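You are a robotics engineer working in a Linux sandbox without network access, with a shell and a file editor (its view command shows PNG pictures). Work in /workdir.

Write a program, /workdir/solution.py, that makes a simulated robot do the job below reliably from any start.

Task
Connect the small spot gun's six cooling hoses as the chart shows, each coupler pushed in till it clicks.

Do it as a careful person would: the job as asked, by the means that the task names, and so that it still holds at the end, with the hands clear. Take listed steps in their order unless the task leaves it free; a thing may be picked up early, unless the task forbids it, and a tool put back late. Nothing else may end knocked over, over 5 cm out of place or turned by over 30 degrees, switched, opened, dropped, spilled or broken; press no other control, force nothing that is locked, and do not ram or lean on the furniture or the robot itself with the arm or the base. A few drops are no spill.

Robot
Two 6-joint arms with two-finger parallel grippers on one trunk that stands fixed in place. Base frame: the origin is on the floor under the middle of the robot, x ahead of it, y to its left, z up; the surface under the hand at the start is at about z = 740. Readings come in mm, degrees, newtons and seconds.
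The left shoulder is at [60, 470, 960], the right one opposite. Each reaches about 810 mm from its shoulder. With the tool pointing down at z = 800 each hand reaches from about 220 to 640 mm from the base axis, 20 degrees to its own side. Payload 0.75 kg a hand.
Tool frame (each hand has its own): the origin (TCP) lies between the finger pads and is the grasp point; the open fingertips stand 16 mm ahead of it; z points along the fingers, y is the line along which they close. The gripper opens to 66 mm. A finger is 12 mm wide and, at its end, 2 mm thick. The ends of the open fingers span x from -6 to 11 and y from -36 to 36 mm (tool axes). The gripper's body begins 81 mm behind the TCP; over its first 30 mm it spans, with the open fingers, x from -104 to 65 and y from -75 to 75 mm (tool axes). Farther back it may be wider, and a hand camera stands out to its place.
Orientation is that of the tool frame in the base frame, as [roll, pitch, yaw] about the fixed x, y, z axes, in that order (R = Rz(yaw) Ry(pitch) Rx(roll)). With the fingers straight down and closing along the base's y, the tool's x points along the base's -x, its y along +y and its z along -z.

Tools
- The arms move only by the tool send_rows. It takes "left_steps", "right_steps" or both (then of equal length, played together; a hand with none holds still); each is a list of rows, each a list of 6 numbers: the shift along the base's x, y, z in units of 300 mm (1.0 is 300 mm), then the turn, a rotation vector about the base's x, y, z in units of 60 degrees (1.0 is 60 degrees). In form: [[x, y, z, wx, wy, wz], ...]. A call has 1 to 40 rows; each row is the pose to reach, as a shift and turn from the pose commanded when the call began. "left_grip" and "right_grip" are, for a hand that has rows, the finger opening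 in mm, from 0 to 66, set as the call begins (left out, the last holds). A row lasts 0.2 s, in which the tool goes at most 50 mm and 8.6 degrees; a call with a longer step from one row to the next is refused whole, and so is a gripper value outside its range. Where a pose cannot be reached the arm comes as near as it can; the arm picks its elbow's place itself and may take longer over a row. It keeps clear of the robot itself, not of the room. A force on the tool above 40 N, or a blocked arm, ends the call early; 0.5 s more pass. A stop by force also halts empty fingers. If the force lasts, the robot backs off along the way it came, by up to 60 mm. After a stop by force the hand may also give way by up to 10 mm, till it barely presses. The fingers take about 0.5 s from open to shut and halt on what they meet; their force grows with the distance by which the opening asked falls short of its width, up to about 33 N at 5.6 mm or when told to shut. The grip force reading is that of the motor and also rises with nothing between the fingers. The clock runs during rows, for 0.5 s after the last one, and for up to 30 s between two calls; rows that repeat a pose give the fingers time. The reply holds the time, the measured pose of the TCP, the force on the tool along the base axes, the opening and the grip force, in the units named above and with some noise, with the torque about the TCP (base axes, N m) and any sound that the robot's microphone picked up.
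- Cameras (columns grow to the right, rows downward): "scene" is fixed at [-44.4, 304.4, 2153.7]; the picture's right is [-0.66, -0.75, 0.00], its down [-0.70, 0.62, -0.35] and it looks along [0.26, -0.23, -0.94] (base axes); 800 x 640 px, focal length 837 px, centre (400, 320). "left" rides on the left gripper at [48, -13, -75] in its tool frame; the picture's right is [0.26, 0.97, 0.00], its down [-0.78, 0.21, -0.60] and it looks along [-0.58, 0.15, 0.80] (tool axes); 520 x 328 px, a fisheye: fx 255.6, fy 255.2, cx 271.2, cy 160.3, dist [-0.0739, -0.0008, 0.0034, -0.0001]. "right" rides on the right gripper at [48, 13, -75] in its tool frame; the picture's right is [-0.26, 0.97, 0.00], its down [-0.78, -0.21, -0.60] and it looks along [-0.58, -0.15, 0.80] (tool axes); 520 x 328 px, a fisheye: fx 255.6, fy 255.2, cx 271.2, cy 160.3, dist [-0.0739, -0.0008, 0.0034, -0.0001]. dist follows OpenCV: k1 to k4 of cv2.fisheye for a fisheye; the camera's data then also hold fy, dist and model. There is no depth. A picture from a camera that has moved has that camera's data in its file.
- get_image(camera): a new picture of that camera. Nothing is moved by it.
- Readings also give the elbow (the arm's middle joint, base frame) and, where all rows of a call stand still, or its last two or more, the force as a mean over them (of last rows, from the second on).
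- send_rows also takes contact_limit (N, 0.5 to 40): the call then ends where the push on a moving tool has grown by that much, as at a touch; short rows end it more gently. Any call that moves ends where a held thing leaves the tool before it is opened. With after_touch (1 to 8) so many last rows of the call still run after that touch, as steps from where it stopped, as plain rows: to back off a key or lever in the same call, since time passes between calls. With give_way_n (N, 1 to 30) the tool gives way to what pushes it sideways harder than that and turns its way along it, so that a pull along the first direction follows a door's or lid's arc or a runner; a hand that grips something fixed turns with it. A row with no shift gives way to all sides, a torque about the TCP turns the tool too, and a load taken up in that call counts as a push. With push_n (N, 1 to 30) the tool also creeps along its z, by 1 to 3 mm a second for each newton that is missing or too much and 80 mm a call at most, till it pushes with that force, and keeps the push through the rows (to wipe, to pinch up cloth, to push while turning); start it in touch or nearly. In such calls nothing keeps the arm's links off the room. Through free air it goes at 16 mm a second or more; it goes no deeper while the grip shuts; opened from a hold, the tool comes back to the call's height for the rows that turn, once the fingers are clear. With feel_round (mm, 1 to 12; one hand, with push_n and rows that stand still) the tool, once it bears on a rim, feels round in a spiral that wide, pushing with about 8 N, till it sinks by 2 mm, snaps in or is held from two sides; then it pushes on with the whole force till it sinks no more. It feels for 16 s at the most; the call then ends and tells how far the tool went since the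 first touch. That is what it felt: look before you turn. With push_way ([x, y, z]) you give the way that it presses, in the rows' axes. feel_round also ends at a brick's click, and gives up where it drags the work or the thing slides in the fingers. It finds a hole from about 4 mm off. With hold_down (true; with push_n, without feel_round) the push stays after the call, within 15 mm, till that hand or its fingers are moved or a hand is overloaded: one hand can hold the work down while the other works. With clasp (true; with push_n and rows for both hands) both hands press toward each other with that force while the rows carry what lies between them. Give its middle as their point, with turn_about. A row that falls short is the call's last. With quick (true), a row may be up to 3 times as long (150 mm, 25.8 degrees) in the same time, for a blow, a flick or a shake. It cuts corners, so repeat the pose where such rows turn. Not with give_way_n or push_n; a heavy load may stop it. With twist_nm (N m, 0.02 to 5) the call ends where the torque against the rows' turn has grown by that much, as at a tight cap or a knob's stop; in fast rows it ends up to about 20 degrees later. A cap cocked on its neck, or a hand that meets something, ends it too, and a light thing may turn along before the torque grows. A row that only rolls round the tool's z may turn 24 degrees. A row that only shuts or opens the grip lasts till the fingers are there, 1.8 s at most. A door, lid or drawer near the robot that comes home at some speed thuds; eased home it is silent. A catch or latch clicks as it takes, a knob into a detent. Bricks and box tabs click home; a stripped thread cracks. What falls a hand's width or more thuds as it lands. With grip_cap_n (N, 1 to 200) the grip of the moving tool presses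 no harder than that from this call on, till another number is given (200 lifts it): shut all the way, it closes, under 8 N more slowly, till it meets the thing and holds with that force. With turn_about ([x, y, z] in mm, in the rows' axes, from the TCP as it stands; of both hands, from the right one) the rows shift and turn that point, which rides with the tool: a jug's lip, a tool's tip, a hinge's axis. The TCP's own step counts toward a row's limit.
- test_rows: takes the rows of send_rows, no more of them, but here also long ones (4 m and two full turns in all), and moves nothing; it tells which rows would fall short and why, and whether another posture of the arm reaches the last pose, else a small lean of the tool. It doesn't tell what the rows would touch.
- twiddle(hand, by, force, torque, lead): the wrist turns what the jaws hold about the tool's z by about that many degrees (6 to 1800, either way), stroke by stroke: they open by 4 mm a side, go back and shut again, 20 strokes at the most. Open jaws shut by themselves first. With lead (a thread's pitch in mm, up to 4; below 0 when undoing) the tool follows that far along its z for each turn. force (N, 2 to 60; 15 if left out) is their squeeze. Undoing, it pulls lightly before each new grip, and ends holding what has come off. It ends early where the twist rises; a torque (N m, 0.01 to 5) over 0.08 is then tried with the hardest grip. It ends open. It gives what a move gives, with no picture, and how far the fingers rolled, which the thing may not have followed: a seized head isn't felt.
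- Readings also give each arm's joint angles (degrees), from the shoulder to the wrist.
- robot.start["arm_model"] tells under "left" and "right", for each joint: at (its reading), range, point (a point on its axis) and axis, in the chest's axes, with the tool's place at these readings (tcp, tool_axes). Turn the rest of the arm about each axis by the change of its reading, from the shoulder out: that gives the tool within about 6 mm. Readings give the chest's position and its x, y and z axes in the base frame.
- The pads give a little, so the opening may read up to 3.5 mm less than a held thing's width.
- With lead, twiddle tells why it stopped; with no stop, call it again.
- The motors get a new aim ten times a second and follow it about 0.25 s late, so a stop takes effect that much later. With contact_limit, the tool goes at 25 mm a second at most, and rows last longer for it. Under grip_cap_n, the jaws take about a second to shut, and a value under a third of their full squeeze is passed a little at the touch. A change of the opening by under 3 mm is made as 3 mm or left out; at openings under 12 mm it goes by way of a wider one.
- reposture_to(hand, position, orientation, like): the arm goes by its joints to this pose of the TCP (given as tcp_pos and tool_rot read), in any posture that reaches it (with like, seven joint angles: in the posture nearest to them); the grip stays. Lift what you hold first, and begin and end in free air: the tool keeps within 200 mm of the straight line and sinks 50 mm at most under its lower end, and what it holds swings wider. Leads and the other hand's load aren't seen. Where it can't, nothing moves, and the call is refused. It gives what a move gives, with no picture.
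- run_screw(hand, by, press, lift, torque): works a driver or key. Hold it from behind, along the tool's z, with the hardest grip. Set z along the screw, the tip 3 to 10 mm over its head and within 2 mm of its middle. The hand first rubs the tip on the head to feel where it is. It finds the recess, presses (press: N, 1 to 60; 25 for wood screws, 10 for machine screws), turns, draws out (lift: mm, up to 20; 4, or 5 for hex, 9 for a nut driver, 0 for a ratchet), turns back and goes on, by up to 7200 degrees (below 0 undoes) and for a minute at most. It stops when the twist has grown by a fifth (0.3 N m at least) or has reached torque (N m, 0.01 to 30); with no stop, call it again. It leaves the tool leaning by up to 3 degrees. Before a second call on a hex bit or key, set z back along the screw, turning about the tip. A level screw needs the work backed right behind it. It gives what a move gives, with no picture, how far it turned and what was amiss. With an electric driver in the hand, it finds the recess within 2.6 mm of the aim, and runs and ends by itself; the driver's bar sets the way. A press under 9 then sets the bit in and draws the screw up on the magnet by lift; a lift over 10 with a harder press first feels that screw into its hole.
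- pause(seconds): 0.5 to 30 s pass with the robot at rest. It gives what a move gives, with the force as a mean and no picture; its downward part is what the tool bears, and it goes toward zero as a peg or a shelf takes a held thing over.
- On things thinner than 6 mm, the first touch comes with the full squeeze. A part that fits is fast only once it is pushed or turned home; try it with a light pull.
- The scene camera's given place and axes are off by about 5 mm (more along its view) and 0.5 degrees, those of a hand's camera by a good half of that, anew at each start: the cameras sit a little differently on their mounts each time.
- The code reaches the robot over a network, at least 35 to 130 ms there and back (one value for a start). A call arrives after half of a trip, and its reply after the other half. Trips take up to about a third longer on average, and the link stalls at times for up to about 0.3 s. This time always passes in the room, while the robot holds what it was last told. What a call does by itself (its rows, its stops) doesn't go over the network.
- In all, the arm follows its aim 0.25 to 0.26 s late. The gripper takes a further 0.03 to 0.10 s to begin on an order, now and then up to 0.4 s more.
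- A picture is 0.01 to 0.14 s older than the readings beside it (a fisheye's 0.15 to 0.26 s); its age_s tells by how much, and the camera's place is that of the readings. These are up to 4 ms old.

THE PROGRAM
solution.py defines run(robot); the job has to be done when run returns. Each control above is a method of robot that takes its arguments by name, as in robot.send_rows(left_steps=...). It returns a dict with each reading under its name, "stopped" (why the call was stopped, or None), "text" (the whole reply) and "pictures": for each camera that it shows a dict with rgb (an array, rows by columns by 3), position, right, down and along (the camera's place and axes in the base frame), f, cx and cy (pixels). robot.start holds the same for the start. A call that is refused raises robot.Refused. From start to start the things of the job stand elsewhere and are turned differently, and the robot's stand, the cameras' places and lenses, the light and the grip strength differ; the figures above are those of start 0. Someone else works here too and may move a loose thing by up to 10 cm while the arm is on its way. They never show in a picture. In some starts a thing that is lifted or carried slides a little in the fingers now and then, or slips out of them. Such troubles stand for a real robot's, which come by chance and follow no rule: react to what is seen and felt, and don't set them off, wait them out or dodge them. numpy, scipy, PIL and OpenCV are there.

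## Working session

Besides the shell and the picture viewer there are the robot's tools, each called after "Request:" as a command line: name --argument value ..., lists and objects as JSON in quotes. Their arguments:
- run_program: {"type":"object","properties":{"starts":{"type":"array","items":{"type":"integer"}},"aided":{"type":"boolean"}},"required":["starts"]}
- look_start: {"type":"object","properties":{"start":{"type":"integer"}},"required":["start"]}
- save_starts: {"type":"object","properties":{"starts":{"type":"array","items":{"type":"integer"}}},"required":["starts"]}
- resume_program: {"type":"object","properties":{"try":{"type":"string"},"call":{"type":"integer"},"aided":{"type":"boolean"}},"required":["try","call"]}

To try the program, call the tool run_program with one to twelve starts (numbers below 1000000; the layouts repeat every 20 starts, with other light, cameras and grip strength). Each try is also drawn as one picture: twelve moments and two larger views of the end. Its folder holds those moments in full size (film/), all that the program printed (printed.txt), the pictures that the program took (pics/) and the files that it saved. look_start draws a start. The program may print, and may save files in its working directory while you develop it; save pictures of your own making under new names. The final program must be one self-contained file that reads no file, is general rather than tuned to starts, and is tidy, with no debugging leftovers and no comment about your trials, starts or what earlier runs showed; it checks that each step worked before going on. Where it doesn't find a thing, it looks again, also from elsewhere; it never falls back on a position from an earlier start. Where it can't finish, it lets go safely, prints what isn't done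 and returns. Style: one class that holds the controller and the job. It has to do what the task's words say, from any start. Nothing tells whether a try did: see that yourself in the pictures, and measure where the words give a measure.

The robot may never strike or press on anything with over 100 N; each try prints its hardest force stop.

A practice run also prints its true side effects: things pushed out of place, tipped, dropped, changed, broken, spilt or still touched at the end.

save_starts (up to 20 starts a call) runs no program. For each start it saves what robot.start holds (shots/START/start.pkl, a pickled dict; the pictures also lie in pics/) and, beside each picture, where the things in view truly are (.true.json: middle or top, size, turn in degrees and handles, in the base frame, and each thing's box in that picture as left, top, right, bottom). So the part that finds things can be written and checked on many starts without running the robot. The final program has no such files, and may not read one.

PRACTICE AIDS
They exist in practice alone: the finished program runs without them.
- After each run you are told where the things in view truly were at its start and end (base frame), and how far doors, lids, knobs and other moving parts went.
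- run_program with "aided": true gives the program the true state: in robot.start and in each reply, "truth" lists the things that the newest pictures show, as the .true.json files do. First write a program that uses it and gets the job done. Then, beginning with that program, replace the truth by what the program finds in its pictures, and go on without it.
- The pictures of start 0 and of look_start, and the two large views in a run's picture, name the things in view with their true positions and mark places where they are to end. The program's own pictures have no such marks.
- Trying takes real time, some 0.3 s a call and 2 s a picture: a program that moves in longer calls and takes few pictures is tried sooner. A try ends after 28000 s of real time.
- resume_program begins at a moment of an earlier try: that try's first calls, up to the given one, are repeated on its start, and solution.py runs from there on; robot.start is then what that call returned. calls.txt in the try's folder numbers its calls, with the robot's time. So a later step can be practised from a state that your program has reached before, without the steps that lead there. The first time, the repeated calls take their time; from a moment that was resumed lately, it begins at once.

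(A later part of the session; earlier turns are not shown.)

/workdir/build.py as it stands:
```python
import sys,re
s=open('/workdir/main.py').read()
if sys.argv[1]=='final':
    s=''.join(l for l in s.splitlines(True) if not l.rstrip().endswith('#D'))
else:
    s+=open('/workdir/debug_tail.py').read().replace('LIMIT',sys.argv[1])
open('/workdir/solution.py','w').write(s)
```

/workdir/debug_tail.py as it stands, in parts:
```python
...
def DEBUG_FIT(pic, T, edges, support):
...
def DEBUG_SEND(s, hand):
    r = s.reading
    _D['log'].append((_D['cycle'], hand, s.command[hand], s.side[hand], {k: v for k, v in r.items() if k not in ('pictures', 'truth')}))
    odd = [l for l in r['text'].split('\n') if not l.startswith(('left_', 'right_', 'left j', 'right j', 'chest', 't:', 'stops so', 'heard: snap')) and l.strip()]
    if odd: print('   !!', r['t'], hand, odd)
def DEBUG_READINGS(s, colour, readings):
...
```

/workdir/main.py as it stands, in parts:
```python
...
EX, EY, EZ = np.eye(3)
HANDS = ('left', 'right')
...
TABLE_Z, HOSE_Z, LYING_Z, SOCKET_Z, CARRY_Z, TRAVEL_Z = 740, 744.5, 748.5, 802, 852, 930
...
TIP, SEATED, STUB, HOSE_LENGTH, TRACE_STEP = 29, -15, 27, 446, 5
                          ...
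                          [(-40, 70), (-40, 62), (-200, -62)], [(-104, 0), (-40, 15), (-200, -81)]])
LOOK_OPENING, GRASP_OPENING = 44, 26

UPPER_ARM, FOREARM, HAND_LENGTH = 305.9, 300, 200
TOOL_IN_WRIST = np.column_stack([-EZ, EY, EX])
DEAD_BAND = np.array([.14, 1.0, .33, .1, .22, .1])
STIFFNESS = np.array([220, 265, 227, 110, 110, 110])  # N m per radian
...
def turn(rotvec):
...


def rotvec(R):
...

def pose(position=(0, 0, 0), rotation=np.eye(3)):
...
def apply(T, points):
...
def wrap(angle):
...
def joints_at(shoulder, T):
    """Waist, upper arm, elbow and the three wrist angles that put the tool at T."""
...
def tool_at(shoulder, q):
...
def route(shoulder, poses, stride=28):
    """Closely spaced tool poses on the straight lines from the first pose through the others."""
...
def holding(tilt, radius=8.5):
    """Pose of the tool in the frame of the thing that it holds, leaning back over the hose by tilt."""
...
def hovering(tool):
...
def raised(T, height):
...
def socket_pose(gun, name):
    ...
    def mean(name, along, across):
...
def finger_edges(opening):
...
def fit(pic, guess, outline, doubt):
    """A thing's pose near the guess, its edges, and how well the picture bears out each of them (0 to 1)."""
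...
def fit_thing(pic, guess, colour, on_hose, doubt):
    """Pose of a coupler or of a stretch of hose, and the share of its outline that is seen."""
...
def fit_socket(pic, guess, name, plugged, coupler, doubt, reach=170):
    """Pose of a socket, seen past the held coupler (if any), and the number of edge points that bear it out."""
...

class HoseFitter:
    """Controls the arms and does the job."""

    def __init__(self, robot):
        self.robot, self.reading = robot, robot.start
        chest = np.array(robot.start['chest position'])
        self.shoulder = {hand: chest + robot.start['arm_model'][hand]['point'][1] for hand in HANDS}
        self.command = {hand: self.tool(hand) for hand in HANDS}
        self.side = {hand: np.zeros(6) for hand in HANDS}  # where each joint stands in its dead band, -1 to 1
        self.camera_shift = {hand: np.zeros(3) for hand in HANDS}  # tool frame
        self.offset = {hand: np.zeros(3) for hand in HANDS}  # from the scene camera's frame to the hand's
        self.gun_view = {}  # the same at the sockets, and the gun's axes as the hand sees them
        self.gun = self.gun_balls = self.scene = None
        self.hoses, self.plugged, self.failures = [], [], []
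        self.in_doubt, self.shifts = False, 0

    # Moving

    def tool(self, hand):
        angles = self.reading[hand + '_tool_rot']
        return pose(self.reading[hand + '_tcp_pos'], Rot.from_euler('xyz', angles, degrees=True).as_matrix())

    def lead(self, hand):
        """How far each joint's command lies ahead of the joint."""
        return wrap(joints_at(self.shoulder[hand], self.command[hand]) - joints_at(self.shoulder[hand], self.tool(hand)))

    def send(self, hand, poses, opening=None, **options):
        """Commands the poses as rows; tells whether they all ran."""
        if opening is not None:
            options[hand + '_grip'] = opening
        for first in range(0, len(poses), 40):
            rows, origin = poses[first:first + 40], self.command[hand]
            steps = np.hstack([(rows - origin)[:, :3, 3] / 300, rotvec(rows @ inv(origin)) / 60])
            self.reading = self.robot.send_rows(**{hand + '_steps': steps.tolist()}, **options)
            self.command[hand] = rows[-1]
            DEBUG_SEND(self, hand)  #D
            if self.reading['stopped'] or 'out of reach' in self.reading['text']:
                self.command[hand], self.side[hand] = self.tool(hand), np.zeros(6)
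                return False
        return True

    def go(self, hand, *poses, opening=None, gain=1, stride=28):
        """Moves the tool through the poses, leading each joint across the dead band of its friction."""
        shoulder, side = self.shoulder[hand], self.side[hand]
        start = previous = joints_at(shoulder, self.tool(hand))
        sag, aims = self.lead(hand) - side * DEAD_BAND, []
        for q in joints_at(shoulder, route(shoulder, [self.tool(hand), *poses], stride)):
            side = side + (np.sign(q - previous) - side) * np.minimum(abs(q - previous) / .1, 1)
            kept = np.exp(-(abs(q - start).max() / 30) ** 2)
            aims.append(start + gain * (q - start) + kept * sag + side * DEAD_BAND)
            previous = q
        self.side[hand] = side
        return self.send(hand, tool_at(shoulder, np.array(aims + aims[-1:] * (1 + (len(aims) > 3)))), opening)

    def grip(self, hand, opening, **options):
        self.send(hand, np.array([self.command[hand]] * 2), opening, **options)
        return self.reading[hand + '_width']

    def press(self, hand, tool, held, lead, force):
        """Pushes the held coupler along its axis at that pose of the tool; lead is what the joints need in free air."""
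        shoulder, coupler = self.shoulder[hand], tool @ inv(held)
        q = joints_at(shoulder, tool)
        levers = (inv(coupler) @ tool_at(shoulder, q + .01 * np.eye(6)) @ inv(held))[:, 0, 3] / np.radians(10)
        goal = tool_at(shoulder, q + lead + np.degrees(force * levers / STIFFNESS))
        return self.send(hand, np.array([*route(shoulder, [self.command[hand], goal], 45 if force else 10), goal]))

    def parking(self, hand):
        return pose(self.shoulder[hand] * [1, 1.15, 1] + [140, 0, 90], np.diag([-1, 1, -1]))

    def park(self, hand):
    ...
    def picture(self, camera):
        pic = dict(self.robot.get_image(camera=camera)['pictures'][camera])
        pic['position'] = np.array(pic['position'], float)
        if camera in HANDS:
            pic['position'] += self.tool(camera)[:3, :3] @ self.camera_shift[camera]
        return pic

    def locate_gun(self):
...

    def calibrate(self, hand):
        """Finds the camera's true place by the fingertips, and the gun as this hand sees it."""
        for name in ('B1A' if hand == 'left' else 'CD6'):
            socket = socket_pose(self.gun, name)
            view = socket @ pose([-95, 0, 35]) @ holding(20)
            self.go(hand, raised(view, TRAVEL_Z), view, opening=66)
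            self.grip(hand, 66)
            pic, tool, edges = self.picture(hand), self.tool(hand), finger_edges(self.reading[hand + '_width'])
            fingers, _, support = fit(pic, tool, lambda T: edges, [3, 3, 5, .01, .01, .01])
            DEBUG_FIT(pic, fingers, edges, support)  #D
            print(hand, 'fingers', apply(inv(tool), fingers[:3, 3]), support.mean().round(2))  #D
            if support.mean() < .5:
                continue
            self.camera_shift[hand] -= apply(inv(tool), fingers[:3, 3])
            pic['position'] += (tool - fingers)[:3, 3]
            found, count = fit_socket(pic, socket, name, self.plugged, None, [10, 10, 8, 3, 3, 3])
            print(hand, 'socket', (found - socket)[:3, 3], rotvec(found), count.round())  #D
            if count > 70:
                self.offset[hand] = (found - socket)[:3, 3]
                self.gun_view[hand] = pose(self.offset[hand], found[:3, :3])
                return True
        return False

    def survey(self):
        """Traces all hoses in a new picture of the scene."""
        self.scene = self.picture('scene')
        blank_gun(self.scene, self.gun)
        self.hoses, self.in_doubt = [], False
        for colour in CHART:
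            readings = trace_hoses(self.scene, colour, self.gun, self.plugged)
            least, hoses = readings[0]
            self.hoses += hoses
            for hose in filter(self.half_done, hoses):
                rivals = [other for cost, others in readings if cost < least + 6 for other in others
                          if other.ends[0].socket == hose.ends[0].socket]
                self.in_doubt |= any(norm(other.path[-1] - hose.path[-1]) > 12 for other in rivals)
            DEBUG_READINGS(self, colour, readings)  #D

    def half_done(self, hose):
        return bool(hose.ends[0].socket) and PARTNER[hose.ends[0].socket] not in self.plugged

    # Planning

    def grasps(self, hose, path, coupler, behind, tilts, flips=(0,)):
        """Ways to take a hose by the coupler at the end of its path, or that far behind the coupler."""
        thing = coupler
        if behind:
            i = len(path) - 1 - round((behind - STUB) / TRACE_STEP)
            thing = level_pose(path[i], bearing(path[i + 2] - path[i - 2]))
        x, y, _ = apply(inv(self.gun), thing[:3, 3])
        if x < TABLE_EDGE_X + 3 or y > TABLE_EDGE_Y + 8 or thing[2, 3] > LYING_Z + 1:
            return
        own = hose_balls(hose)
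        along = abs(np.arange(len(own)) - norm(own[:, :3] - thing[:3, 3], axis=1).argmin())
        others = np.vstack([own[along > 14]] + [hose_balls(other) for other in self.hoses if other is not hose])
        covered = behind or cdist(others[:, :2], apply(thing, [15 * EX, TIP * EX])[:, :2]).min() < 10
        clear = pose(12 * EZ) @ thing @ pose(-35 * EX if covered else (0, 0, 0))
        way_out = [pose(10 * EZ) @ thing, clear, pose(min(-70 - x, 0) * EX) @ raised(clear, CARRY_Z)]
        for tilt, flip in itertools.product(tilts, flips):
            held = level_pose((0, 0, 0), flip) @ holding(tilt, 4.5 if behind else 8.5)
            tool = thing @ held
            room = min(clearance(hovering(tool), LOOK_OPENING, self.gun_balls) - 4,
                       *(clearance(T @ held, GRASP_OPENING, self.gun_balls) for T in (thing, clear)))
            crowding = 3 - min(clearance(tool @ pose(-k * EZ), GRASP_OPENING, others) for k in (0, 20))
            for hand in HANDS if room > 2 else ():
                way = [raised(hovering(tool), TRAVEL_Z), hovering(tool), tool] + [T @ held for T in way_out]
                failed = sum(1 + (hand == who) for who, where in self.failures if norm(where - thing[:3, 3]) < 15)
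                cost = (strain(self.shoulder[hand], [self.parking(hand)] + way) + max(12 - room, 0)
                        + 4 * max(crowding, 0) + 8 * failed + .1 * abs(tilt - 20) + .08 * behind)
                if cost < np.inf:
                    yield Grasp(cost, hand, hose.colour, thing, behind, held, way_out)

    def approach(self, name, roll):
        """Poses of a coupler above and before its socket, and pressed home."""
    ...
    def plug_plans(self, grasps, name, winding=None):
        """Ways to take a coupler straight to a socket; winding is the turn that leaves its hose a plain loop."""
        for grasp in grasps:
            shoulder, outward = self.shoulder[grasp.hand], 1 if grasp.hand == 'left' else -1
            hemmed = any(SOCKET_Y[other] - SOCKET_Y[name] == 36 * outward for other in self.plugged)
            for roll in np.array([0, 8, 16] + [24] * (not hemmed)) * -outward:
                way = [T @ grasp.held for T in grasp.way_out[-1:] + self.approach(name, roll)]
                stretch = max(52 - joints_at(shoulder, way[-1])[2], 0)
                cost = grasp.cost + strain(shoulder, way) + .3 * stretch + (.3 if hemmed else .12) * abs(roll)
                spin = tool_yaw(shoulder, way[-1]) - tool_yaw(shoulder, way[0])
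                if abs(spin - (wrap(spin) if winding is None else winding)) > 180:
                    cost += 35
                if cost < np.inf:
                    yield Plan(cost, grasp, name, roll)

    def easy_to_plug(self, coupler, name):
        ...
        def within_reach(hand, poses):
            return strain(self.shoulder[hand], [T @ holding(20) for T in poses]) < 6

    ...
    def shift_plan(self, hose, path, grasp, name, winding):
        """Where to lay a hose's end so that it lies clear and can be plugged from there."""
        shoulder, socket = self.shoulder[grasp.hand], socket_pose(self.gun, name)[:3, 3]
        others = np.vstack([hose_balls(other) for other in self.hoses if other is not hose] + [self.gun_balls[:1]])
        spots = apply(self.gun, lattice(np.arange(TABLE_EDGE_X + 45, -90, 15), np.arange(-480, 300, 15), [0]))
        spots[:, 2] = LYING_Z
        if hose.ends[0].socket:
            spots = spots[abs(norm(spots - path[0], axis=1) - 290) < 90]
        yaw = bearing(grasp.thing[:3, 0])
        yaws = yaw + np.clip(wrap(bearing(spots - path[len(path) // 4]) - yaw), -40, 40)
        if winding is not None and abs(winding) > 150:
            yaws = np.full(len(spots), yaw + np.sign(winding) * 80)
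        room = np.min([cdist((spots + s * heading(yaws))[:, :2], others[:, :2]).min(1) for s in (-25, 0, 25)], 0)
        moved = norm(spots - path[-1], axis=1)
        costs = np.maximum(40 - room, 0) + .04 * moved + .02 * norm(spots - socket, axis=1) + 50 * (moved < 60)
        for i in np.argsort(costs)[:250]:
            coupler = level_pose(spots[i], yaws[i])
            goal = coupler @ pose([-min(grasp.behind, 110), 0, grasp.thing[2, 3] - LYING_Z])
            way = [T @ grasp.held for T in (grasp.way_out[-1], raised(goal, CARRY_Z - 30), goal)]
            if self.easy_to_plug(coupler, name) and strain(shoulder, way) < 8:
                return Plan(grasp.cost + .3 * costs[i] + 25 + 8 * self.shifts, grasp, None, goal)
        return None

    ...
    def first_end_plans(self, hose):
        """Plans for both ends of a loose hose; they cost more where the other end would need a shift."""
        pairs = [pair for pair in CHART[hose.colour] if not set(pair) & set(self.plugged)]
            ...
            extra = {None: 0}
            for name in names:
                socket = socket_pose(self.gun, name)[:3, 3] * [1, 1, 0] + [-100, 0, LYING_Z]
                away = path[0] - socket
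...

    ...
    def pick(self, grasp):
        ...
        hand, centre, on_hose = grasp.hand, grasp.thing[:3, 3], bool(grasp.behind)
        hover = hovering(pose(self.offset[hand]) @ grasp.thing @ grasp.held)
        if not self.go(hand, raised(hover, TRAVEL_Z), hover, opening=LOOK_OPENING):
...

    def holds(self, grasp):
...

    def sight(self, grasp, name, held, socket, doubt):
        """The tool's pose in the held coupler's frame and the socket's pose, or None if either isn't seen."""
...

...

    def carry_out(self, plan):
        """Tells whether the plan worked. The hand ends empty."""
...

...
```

```bash
cd /workdir && python3 - <<'EOF'
s=open('main.py').read()
def rep(a,b,cnt=1):
    global s
    assert s.count(a)==cnt,(a,s.count(a))
    s=s.replace(a,b)
a=s.index("class HoseFitter");b=s.index("    def grip(self")
s=s[:a]+'''class HoseFitter:
    """Controls the arms and does the job."""

    def __init__(self, robot):
        self.robot, self.reading = robot, robot.start
        chest = np.array(robot.start['chest position'])
        self.shoulder = {hand: chest + robot.start['arm_model'][hand]['point'][1] for hand in HANDS}
        self.command = {hand: self.read_pose(hand) for hand in HANDS}
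        self.side = {hand: np.zeros(6) for hand in HANDS}  # where each joint stands in its dead band, -1 to 1
        self.skew = {hand: pose() for hand in HANDS}  # from the tool's axes as they are read to the true ones
        self.camera_shift = {hand: np.zeros(3) for hand in HANDS}  # in the tool's frame
        self.offset = {hand: np.zeros(3) for hand in HANDS}  # from the scene camera's frame to the hand's
        self.gun_offset, self.gun_skew = {}, {}  # offset and skew as last seen at the sockets
        self.gun = self.gun_balls = self.scene = None
        self.hoses, self.plugged, self.failures = [], [], []
        self.in_doubt, self.shifts = False, 0

    # Moving

    def read_pose(self, hand):
        angles = self.reading[hand + '_tool_rot']
        return pose(self.reading[hand + '_tcp_pos'], Rot.from_euler('xyz', angles, degrees=True).as_matrix())

    def tool(self, hand):
        return self.read_pose(hand) @ self.skew[hand]

    def joints(self, hand, tool):
        return joints_at(self.shoulder[hand], tool @ inv(self.skew[hand]))

    def sag(self, hand):
        """How far each joint's command lies ahead of the joint, friction apart."""
        lead = joints_at(self.shoulder[hand], self.command[hand]) - self.joints(hand, self.tool(hand))
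        return wrap(lead) - self.side[hand] * DEAD_BAND

    def send(self, hand, poses, opening=None, **options):
        """Commands the poses as rows; tells whether they all ran."""
        if opening is not None:
            options[hand + '_grip'] = opening
        for first in range(0, len(poses), 40):
            rows, origin = poses[first:first + 40], self.command[hand]
            steps = np.hstack([(rows - origin)[:, :3, 3] / 300, rotvec(rows @ inv(origin)) / 60])
            self.reading = self.robot.send_rows(**{hand + '_steps': steps.tolist()}, **options)
            self.command[hand] = rows[-1]
            DEBUG_SEND(self, hand)  #D
            if self.reading['stopped'] or 'out of reach' in self.reading['text']:
                self.command[hand], self.side[hand] = self.read_pose(hand), np.zeros(6)
                return False
        return True

    def go(self, hand, *poses, opening=None, gain=1, stride=28):
        """Moves the tool through the poses, leading each joint across the dead band of its friction."""
        start = previous = self.joints(hand, self.tool(hand))
        side, sag, aims = self.side[hand], self.sag(hand), []
        for q in self.joints(hand, route(self.shoulder[hand], [self.tool(hand), *poses], stride)):
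            side = side + (np.sign(q - previous) - side) * np.minimum(abs(q - previous) / .1, 1)
            kept = np.exp(-(abs(q - start).max() / 30) ** 2)
            aims.append(start + gain * (q - start) + kept * sag + side * DEAD_BAND)
            previous = q
        self.side[hand] = side
        return self.send(hand, tool_at(self.shoulder[hand], np.array(aims + aims[-1:] * (1 + (len(aims) > 3)))), opening)

'''+s[b:]
a=s.index("    def press(self");b=s.index("    def parking(self")
s=s[:a]+'''    def press(self, hand, tool, held, sag, force):
        """Aims at that pose of the tool and pushes with that force along the axis of the held coupler."""
        shoulder, coupler, q = self.shoulder[hand], tool @ inv(held), self.joints(hand, tool)
        nudged = tool_at(shoulder, q + .01 * np.eye(6)) @ self.skew[hand] @ inv(held)
        levers = (inv(coupler) @ nudged)[:, 0, 3] / np.radians(.01) / 1000
        self.side[hand] = np.sign(force) * np.tanh((self.joints(hand, coupler @ pose(3 * EX) @ held) - q) / .1)
        goal = tool_at(shoulder, q + sag + self.side[hand] * DEAD_BAND + np.degrees(force * levers / STIFFNESS))
        return self.send(hand, np.array([*route(shoulder, [self.command[hand], goal], 48 if force else 12), goal]))

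'''+s[b:]
rep("""            pic['position'] += self.tool(camera)[:3, :3] @ self.camera_shift[camera]
        return pic
""","""            fix = self.tool(camera) @ pose(self.camera_shift[camera]) @ inv(self.read_pose(camera))
            pic.update({axis: fix[:3, :3] @ pic[axis] for axis in ('right', 'down', 'along')})
            pic['position'] = apply(fix, pic['position'])
        return pic

    def true_up(self, hand, name, socket):
        \"\"\"Turns the tool's axes so that a socket that the hand has seen is square with the gun; returns that socket.\"\"\"
        tool = self.tool(hand)
        fix = pose(tool[:3, 3], self.gun[:3, :3] @ socket[:3, :3].T) @ pose(-tool[:3, 3])
        self.skew[hand] = self.gun_skew[hand] = inv(self.read_pose(hand)) @ fix @ tool
        self.gun_offset[hand] = (fix @ socket - socket_pose(self.gun, name))[:3, 3]
        return fix @ socket
""")
a=s.index("    def calibrate(self");b=s.index("    def survey(self")
s=s[:a]+'''    def calibrate(self, hand):
        """Finds the camera's true place by the fingertips, and the gun as this hand sees it."""
        frames = []
        for name in ('B1A' if hand == 'left' else 'CD6'):
            socket = socket_pose(self.gun, name)
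            view = socket @ pose([-95, 0, 35]) @ holding(20)
            for place in (pose(-60 * EX) @ raised(view, TRAVEL_Z), raised(view, TRAVEL_Z), view):
                self.go(hand, place, opening=66)
                self.grip(hand, 66)
                pic, tool = self.picture(hand), self.tool(hand)
                frames.append(pic['rgb'])
            edges = finger_edges(self.reading[hand + '_width'])
            silhouette = dict(pic, rgb=np.maximum.reduce(frames))
            fingers, _, support = fit(silhouette, tool, lambda T: edges, [2.5, 2.5, 3.5, .01, .01, .01])
            DEBUG_FIT(silhouette, fingers, edges, support)  #D
            print(hand, 'fingers', apply(inv(tool), fingers[:3, 3]), support.mean().round(2))  #D
            if support.mean() < .6:
                continue
            self.camera_shift[hand] -= apply(inv(tool), fingers[:3, 3])
            pic['position'] += (tool - fingers)[:3, 3]
            found, count = fit_socket(pic, socket, name, self.plugged, None, [10, 10, 8, 3, 3, 4])
            print(hand, 'socket', (found - socket)[:3, 3], rotvec(found), count.round())  #D
            if count > 70:
                self.true_up(hand, name, found)
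                self.offset[hand] = self.gun_offset[hand]
                return True
        return False

'''+s[b:]
rep("""    # Planning

""","""    # Planning

    def strain(self, hand, poses):
        return strain(self.shoulder[hand], [T @ inv(self.gun_skew[hand]) for T in poses])

""")
rep("strain(self.shoulder[hand], [self.parking(hand)] + way)","self.strain(hand, [self.parking(hand)] + way)")
rep("grasp.cost + strain(shoulder, way) + .3 * stretch","grasp.cost + self.strain(grasp.hand, way) + .3 * stretch")
rep("return strain(self.shoulder[hand], [T @ holding(20) for T in poses]) < 6","return self.strain(hand, [T @ holding(20) for T in poses]) < 6")
rep("and strain(shoulder, way) < 8","and self.strain(grasp.hand, way) < 8")
rep("shoulder, socket = self.shoulder[grasp.hand], socket_pose(self.gun, name)[:3, 3]","socket = socket_pose(self.gun, name)[:3, 3]")
rep("""        hover = hovering(pose(self.offset""","""        self.skew[hand] = pose(rotation=turn(rotvec(self.gun_skew[hand]) * EZ))
        hover = hovering(pose(self.offset""")
a=s.index("    def sight(self");b=s.index("    def carry_out(self")
s=s[:a]+'''    def sight(self, grasp, name, held, doubt):
        """The tool's pose in the held coupler's frame, or None if coupler or socket aren't seen as they should be."""
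        hand = grasp.hand
        pic, tool = self.picture(hand), self.tool(hand)
        play = np.array([3, 1, 3, .01, 5, 2]) * min(doubt / 3, 1)
        coupler, share = fit_thing(pic, tool @ inv(held), grasp.colour, False, play)
        socket, count = fit_socket(pic, self.socket(hand, name), name, self.plugged, coupler, [doubt] * 3 + [doubt / 4] * 3)
        slip = grasp.held @ inv(tool) @ coupler
        print('  sight: slip', slip[:3, 3], rotvec(slip), round(share, 2), 'socket', (socket - socket_pose(self.gun, name))[:3, 3], rotvec(socket), round(count), 'tip', apply(inv(socket) @ coupler, TIP * EX))  #D
        firm = self.holds(grasp) and abs(slip[0, 3]) < 6 and abs(slip[2, 3]) < 5 and norm(rotvec(slip)) < 14
        if not firm or share < .35 or count < 25:
            return None
        self.true_up(hand, name, socket)
        return inv(coupler) @ tool

    def socket(self, hand, name):
        """A socket's pose as this hand finds it."""
        return pose(self.gun_offset[hand]) @ socket_pose(self.gun, name)

    def aim(self, hand, name, held, tip):
        """The tool's pose that lines the coupler up with the socket, its tip at that place of the socket's frame."""
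        socket, axes = self.socket(hand, name), (self.tool(hand) @ inv(held))[:3, :3]
        lined_up = turn(np.degrees(np.cross(axes[:, 0], socket[:3, 0]))) @ axes
        return pose(apply(socket, tip - TIP * EX), lined_up) @ held

    def push_in(self, hand, name, held, aside):
        """Feeds the coupler into the bore in small steps, then pushes it home; tells whether it clicked."""
        def tip():
            return apply(inv(self.socket(hand, name)) @ self.tool(hand) @ inv(held), TIP * EX)

        def ahead(step):
            return self.aim(hand, name, held, (tip()[0] + step) * EX + aside)

        for _ in range(12):
            if tip()[0] < 0:
                self.go(hand, ahead(3), gain=.85)
                print('   tip', tip(), self.reading[hand + '_ft_force'])  #D
        sag, clicked = self.sag(hand), False
        for force, least_depth in PUSHES:
            if clicked or not least_depth < tip()[0] < 24:
                break
            if not self.press(hand, ahead(2.5), held, sag, force):
                sag = np.zeros(6)
            clicked = 'snap' in self.reading['text']
            print('   press', force, tip(), self.reading[hand + '_ft_force'], 'STOP' * bool(self.reading['stopped']), 'SNAP' * clicked)  #D
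        self.press(hand, self.tool(hand), held, sag, 0)
        return clicked

    def plug(self, grasp, name, roll):
        """Carries the held coupler to its socket and pushes it in; tells whether it clicked."""
        hand = grasp.hand
        self.skew[hand] = self.gun_skew[hand]
        self.go(hand, *(pose(self.gun_offset[hand]) @ T @ grasp.held for T in self.approach(name, roll)[:2]), stride=20)
        held = self.sight(grasp, name, grasp.held, 6)
        for aside in ([0, 0, 0], [0, 0, 0], [0, 0, 0], [0, 0, 1.2], [0, 1.2, 0], [0, -1.2, 0], [0, 0, -1.2]):
            if held is None:
                break
            for gap in (19, 14):
                self.go(hand, self.aim(hand, name, held, -gap * EX), stride=12)
            held = self.sight(grasp, name, held, 2)
            if held is not None:
                if self.push_in(hand, name, held, np.array(aside)):
                    return True
                for gap in (8, 24):
                    self.go(hand, self.aim(hand, name, held, -gap * EX), stride=6)
                held = self.sight(grasp, name, held, 4)
        return False

'''+s[b:]
rep("""LOOK_OPENING, GRASP_OPENING = 44, 26
""","""LOOK_OPENING, GRASP_OPENING = 44, 26

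# Pushes on a coupler in newtons, each with the depth that its tip must have reached before.
PUSHES = [(1, -9), (4, -9), (8, 1), (13, 6), (30, 7), (13, 7), (38, 7), (13, 7), (46, 7)]
""")
open('main.py','w').write(s)
d=open('debug_tail.py').read()
d=d.replace("'heard: snap'))","'heard: snap', 'Waits'))").replace("print('   !!', r['t'], hand, odd)","print('   !!', r['t'], hand, [l[:75] for l in odd])")
open('debug_tail.py','w').write(d)
EOF
python3 build.py 24 && python3 -c "import solution" && python3 mont.py 2 0.95 runs/016_start1/top0[2-5].jpg runs/016_start0/top0[2-5].jpg
```

```text
(no output)
```

View /workdir/v/m.png

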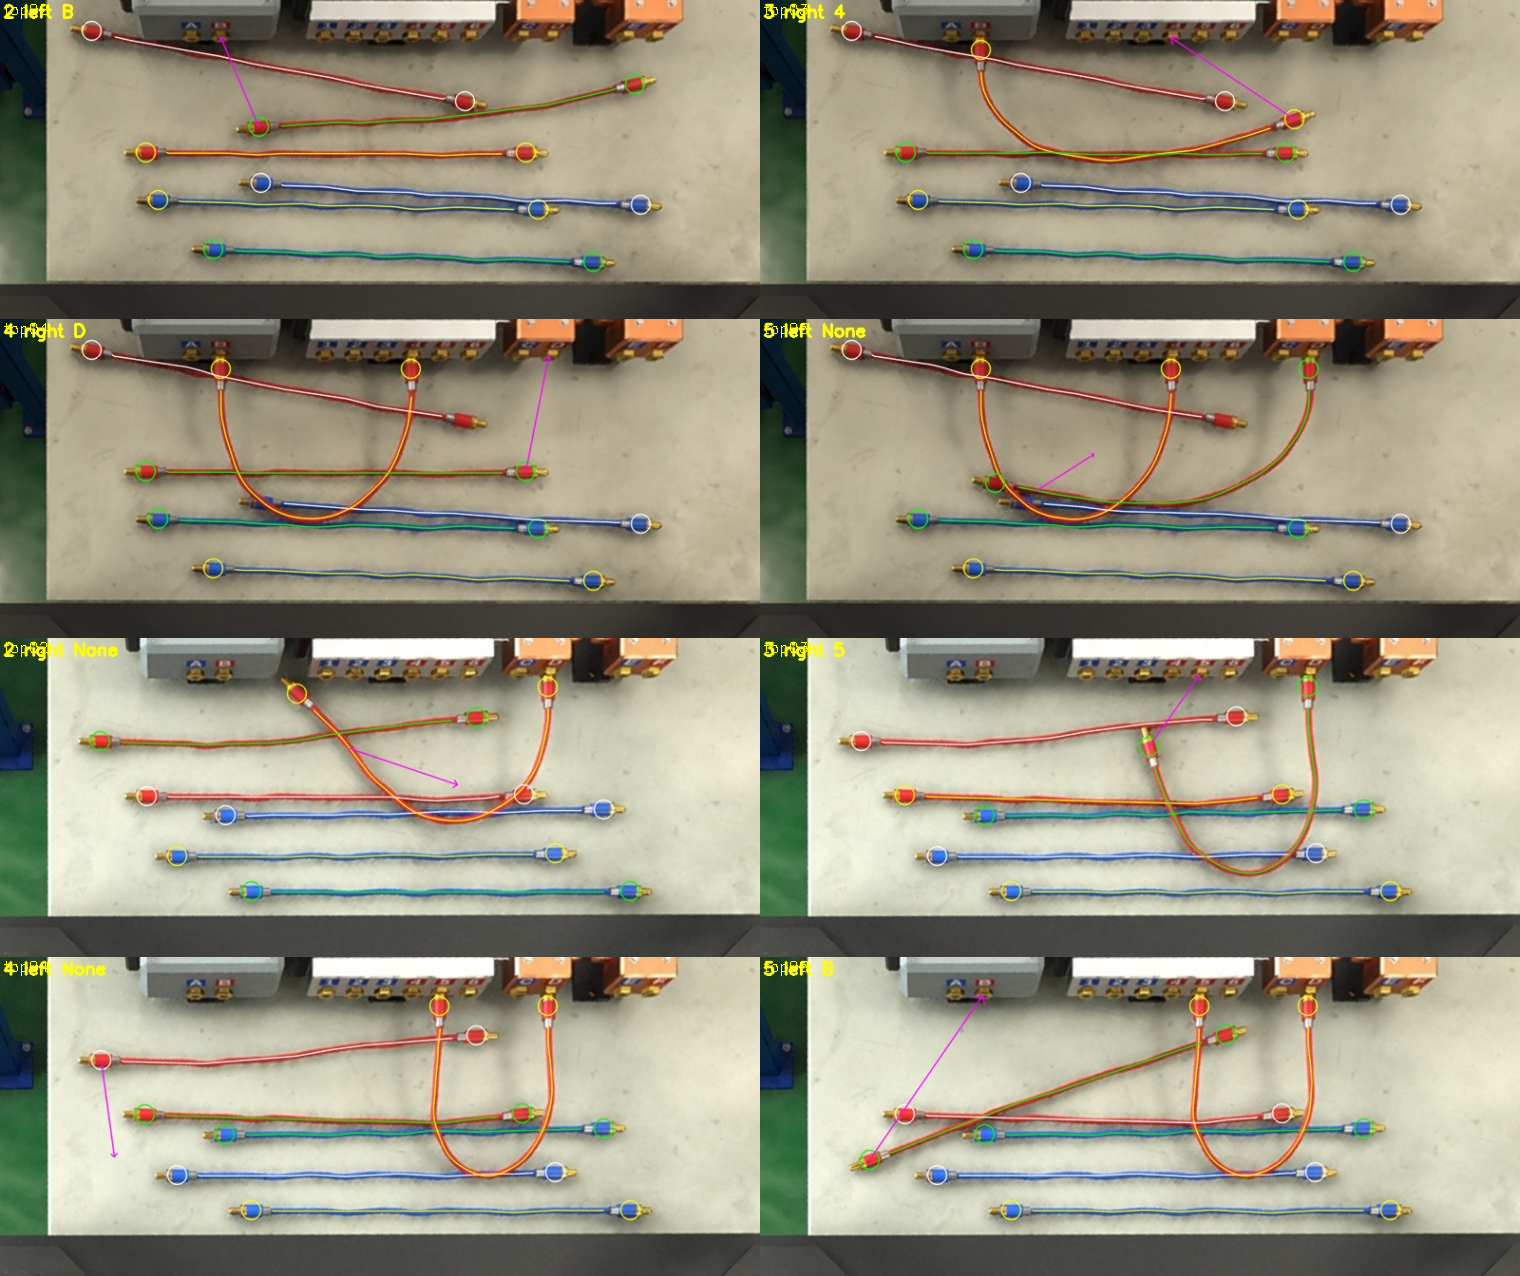

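Request:
run_program --starts '[0,1,2,3,4,5,6,7,8,9,10,11]'

```text
start 0: the program ran to its end; ended at 864 s after 485 calls; force stops 13, the hardest at 40 N; side effects: none; picture: runs/018_start0/film.png
truly, at the start (base frame, mm): blue cooling hose middle [222.0, -67.0, 745.0]; blue hose coupler middle [222.0, 183.0, 748.0], turned 0.0 degrees; blue hose coupler middle [221.0, -317.0, 748.0], turned 0.0 degrees; blue cooling hose middle [270.0, 31.0, 745.0]; blue hose coupler middle [269.0, 281.0, 748.0], turned 0.0 degrees; blue hose coupler middle [271.0, -220.0, 748.0], turned 0.0 degrees; blue cooling hose middle [326.0, -33.0, 745.0]; blue hose coupler middle [322.0, 217.0, 748.0], turned 1.0 degrees; blue hose coupler middle [330.0, -283.0, 748.0], turned 1.0 degrees; red cooling hose middle [348.0, 70.0, 745.0]; red hose coupler middle [349.0, 320.0, 748.0], turned 0.0 degrees; red hose coupler middle [348.0, -180.0, 748.0], turned 0.0 degrees; red cooling hose middle [399.0, -112.0, 747.0]; red hose coupler middle [468.0, 127.0, 749.0], turned -110.0 degrees; red hose coupler middle [356.0, -358.0, 748.0], turned -7.0 degrees; red cooling hose middle [429.0, 132.0, 745.0]
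truly, at the end (base frame, mm): blue cooling hose middle [221.0, -67.0, 745.0]; blue hose coupler middle [222.0, 183.0, 748.0], turned 0.0 degrees; blue hose coupler middle [221.0, -317.0, 749.0], turned 1.0 degrees; blue cooling hose middle [348.0, 170.0, 773.0]; blue hose coupler middle [471.0, 255.0, 802.0], turned -171.0 degrees; blue hose coupler middle [472.0, 90.0, 802.0], turned -87.0 degrees; blue cooling hose middle [348.0, -52.0, 779.0]; blue hose coupler middle [470.0, 54.0, 802.0], turned -89.0 degrees; blue hose coupler middle [470.0, -155.0, 802.0], turned -173.0 degrees; red cooling hose middle [351.0, -205.0, 783.0]; red hose coupler middle [472.0, -90.0, 802.0], turned -92.0 degrees; red hose coupler middle [472.0, -321.0, 802.0], turned -89.0 degrees; red cooling hose middle [353.0, -94.0, 775.0]; red hose coupler middle [472.0, -54.0, 802.0], turned -90.0 degrees; red hose coupler middle [472.0, -191.0, 802.0], turned 120.0 degrees; red cooling hose middle [358.0, 89.0, 772.0]
 ['D', '5']] 
== 22 t=795 real=1108 (79, 'right', 'blue', array([207.5, 177.5]), 'yaw', 90, 'behind', 0, 'tilt', 28, 'gc', 12, '->', '3', 8)
   !! 804.2 right ["stopped in row 31 (right hand): the arm was blocked (arm near the robot's b"]
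  FAILED
  blue [-76, -63, -60, 5] [['A', '1'], ['C', '2'], [((208, 178), 0.87), ((208, -321), 0.81)]] 
  red [-66, 208, 217, 222] [['F', '6'], ['B', '4'], ['D', '5']] 
== 23 t=813 real=1128 (87, 'left', 'blue', array([207.5, 177.5]), 'yaw', 90, 'behind', 0, 'tilt', 28, 'gc', 25, '->', '3', 0)
  hover: reg [11.5 13.2 -1.8] 0.69 fit [11.9 10.3 -1.6] [ 0.  -0.7 -0.5] 0.85
   !! 825.0 left ['left hand out of reach, approached as far as the arm can: row 2 (row 2: the']
  near: fit [12.4 10.  -1.3] [-0.  -0.8 -0.2] 0.85
   !! 826.2 left ['left hand out of reach, approached as far as the arm can: row 2 (row 2: the']
   at [-13.7  -0.3  18.3] [3.5, -17.2, 6.3]
   !! 827.0 left ['left hand out of reach, approached as far as the arm can: row 1 (row 1: the']
   at [-13.6  -0.3  18.3] [2.1, -17.6, 6.4]
   !! 827.7 left ['left hand out of reach, approached as far as the arm can: row 1 (row 1: the']
   at [-13.4  -0.3  18.4] [3.7, -17.0, 5.6]
  width 0.0 25.7
  FAILED
  blue [-76, -63, -60, 5] [['A', '1'], ['C', '2'], [((208, 178), 0.87), ((208, -321), 0.81)]] 
  red [-66, 208, 217, 222] [['F', '6'], ['B', '4'], ['D', '5']] 
== 24 t=839 real=1152 (93, 'right', 'blue', array([ 207.7, -267.1]), 'yaw', -90, 'behind', 50, 'tilt', 20, 'gc', 4, '->', None, array([ 257.2, -268.5]))
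  hover: reg [-1.1  9.2 -3.5] 0.88 fit [-2.   9.2 -3.3] [-0.   0.   0.3] 0.5
   !! 850.1 right ['right hand out of reach, approached as far as the arm can: row 2 (row 2: th']
  near: fit [-1.4  9.2 -3.8] [ 0.  -0.   0.1] 0.5
   !! 851.1 right ['right hand out of reach, approached as far as the arm can: row 2 (row 2: th']
   at [-17.    7.8  51.8] [1.7, 2.1, 4.4]
   !! 851.9 right ['right hand out of reach, approached as far as the arm can: row 1 (row 1: th']
   at [-16.9   7.6  51.7] [1.5, 2.8, 4.9]
   !! 852.7 right ['right hand out of reach, approached as far as the arm can: row 1 (row 1: th']
   at [-16.7   7.5  51.5] [2.3, 2.3, 5.5]
  width 0.0 15.1
  FAILED
  blue [-75, -63, -60, 5] [['A', '1'], ['C', '2'], [((208, 178), 0.87), ((208, -321), 0.81)]] 
  red [-65, 208, 217, 222] [['F', '6'], ['B', '4'], ['D', '5']] 
== 25 t=864 real=1173 (94, 'left', 'blue', array([207.5, 127.5]), 'yaw', 90, 'behind', 50, 'tilt', 20, 'gc', 4, '->', None, array([228.2,  37.3]))

start 1: the program ran to its end; ended at 793 s after 396 calls; force stops 14, the hardest at 40 N; side effects: none; picture: runs/018_start1/film.png
truly, at the start (base frame, mm): blue cooling hose middle [221.0, -20.0, 745.0]; blue hose coupler middle [229.0, 230.0, 748.0], turned -2.0 degrees; blue hose coupler middle [213.0, -270.0, 748.0], turned -2.0 degrees; blue cooling hose middle [287.0, 53.0, 745.0]; blue hose coupler middle [293.0, 303.0, 748.0], turned -1.0 degrees; blue hose coupler middle [282.0, -197.0, 748.0], turned -1.0 degrees; blue cooling hose middle [302.0, -81.0, 745.0]; blue hose coupler middle [316.0, 168.0, 748.0], turned -3.0 degrees; blue hose coupler middle [288.0, -331.0, 748.0], turned -3.0 degrees; red cooling hose middle [356.0, 68.0, 745.0]; red hose coupler middle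 [356.0, 318.0, 748.0], turned 0.0 degrees; red hose coupler middle [356.0, -182.0, 748.0], turned 0.0 degrees; red cooling hose middle [398.0, -69.0, 745.0]; red hose coupler middle [388.0, 180.0, 748.0], turned 3.0 degrees; red hose coupler middle [408.0, -319.0, 748.0], turned 3.0 degrees; red cooling hose middle [469.0, 143.0, 745.0]
truly, at the end (base frame, mm): blue cooling hose middle [212.0, -21.0, 745.0]; blue hose coupler middle [225.0, 228.0, 749.0], turned -11.0 degrees; blue hose coupler middle [213.0, -270.0, 748.0], turned -2.0 degrees; blue cooling hose middle [348.0, 174.0, 774.0]; blue hose coupler middle [472.0, 256.0, 802.0], turned -83.0 degrees; blue hose coupler middle [472.0, 90.0, 802.0], turned -86.0 degrees; blue cooling hose middle [350.0, -54.0, 777.0]; blue hose coupler middle [472.0, 53.0, 802.0], turned -86.0 degrees; blue hose coupler middle [472.0, -155.0, 802.0], turned 103.0 degrees; red cooling hose middle [346.0, -114.0, 773.0]; red hose coupler middle [472.0, -54.0, 802.0], turned -90.0 degrees; red hose coupler middle [471.0, -191.0, 802.0], turned -176.0 degrees; red cooling hose middle [355.0, 103.0, 771.0]; red hose coupler middle [472.0, 220.0, 801.0], turned -43.0 degrees; red hose coupler middle [472.0, -18.0, 801.0], turned -92.0 degrees; red cooling hose middle [469.0, 143.0, 745.0]
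yaw', -89, 'behind', 80, 'tilt', 20, 'gc', 6, '->', None, array([ 270.9, -157.9]))
   !! 706.0 right ["stopped in row 29 (right hand): the arm was blocked (arm near the robot's b"]
  FAILED
  blue [-72, -61, -59, 4] [['C', '2'], ['A', '1'], [((234, 232), 0.81), ((221, -266), 0.78)]] 
  red [-27, -24, 15, 205] [['D', '5'], ['B', '4'], [((524, 394), 0.85)]] 
== 21 t=714 real=1041 (97, 'left', 'blue', array([219.4, 153.3]), 'yaw', 83, 'behind', 80, 'tilt', 20, 'gc', 6, '->', None, array([236.9,  59.2]))
   !! 725.6 left ['left hand out of reach, approached as far as the arm can: row 27 (row 27: t', "stopped in row 27 (left hand): the arm was blocked (arm near the robot's bo"]
  FAILED
  blue [-72, -61, -60, 4] [['C', '2'], ['A', '1'], [((234, 232), 0.81), ((221, -266), 0.78)]] 
  red [-27, -22, 15, 205] [['D', '5'], ['B', '4'], [((524, 394), 0.85)]] 
== 22 t=734 real=1061 (97, 'left', 'blue', array([233.5, 231.5]), 'yaw', 78, 'behind', 0, 'tilt', 28, 'gc', 33, '->', '3', 0)
   !! 745.1 left ['left hand out of reach, approached as far as the arm can: row 27 (row 27: t', "stopped in row 28 (left hand): the arm was blocked (arm near the robot's bo"]
  FAILED
  blue [-72, -62, -60, 4] [['C', '2'], ['A', '1'], [((234, 232), 0.81), ((221, -266), 0.78)]] 
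  red [-26, -24, 16, 205] [['D', '5'], ['B', '4'], [((524, 394), 0.85)]] 
== 23 t=753 real=1084 (99, 'left', 'blue', array([ 223.8, -151.2]), 'yaw', -86, 'behind', 110, 'tilt', 20, 'gc', 9, '->', None, array([ 264.8, -128.5]))
   !! 765.3 left ['left hand out of reach, approached as far as the arm can: row 30 (row 30: t', "stopped in row 30 (left hand): the arm was blocked (arm near the robot's bo"]
  FAILED
  blue [-71, -60, -59, 4] [['C', '2'], ['A', '1'], [((234, 232), 0.81), ((221, -266), 0.78)]] 
  red [-26, -22, 15, 206] [['D', '5'], ['B', '4'], [((524, 394), 0.85)]] 
== 24 t=774 real=1103 (98, 'left', 'blue', array([218.4, 137.8]), 'yaw', 81, 'behind', 95, 'tilt', 20, 'gc', 8, '->', None, array([235.8,  44.3]))
   !! 785.2 left ['left hand out of reach, approached as far as the arm can: row 26 (row 26: t', "stopped in row 26 (left hand): the arm was blocked (arm near the robot's bo"]
  FAILED
  blue [-73, -62, -60, 4] [['C', '2'], ['A', '1'], [((234, 232), 0.81), ((221, -266), 0.78)]] 
  red [-26, -23, 16, 206] [['D', '5'], ['B', '4'], [((524, 394), 0.85)]] 
== 25 t=793 real=1126 (97, 'right', 'blue', array([ 224.2, -196.1]), 'yaw', -92, 'behind', 65, 'tilt', 0, 'gc', 7, '->', None, array([ 274.1, -172.5]))

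start 2: the program ran to its end; ended at 755 s after 391 calls; force stops 17, the hardest at 40 N; side effects: none; picture: runs/018_start2/film.png
truly, at the start (base frame, mm): blue cooling hose middle [262.0, -101.0, 745.0]; blue hose coupler middle [249.0, 149.0, 748.0], turned 3.0 degrees; blue hose coupler middle [275.0, -351.0, 748.0], turned 3.0 degrees; blue cooling hose middle [305.0, 81.0, 745.0]; blue hose coupler middle [336.0, 329.0, 748.0], turned -7.0 degrees; blue hose coupler middle [278.0, -167.0, 748.0], turned -7.0 degrees; blue cooling hose middle [312.0, -88.0, 747.0]; blue hose coupler middle [275.0, 159.0, 749.0], turned -74.0 degrees; blue hose coupler middle [328.0, -337.0, 748.0], turned 5.0 degrees; red cooling hose middle [384.0, 109.0, 745.0]; red hose coupler middle [446.0, 351.0, 748.0], turned -17.0 degrees; red hose coupler middle [335.0, -136.0, 748.0], turned -12.0 degrees; red cooling hose middle [470.0, -122.0, 745.0]; red hose coupler middle [467.0, 128.0, 748.0], turned 1.0 degrees; red cooling hose middle [427.0, -91.0, 745.0]; red hose coupler middle [450.0, 157.0, 748.0], turned -12.0 degrees
truly, at the end (base frame, mm): blue cooling hose middle [260.0, -100.0, 745.0]; blue hose coupler middle [249.0, 149.0, 748.0], turned 2.0 degrees; blue hose coupler middle [275.0, -350.0, 749.0], turned -175.0 degrees; blue cooling hose middle [348.0, 144.0, 774.0]; blue hose coupler middle [472.0, 206.0, 802.0], turned -45.0 degrees; blue hose coupler middle [468.0, 41.0, 802.0], turned -94.0 degrees; blue cooling hose middle [295.0, -17.0, 746.0]; blue hose coupler middle [280.0, 232.0, 750.0], turned -75.0 degrees; blue hose coupler middle [319.0, -265.0, 749.0], turned -173.0 degrees; red cooling hose middle [355.0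, 52.0, 772.0]; red hose coupler middle [472.0, 170.0, 802.0], turned 54.0 degrees; red hose coupler middle [472.0, -68.0, 802.0], turned -93.0 degrees; red cooling hose middle [470.0, -122.0, 745.0]; red hose coupler middle [467.0, 128.0, 748.0], turned 1.0 degrees; red hose coupler middle [474.0, -372.0, 748.0], turned 1.0 degrees; red cooling hose middle [427.0, -91.0, 745.0]
at [-2.8  0.8  5.9] [-8.6, 11.7, 5.2]
   at [ 0.3 -0.3  2.5] [-6.7, 9.9, 4.5]
   at [ 0.4 -0.1  0.5] [-8.5, 13.0, 3.2]
  width 0.0 27.0
  FAILED
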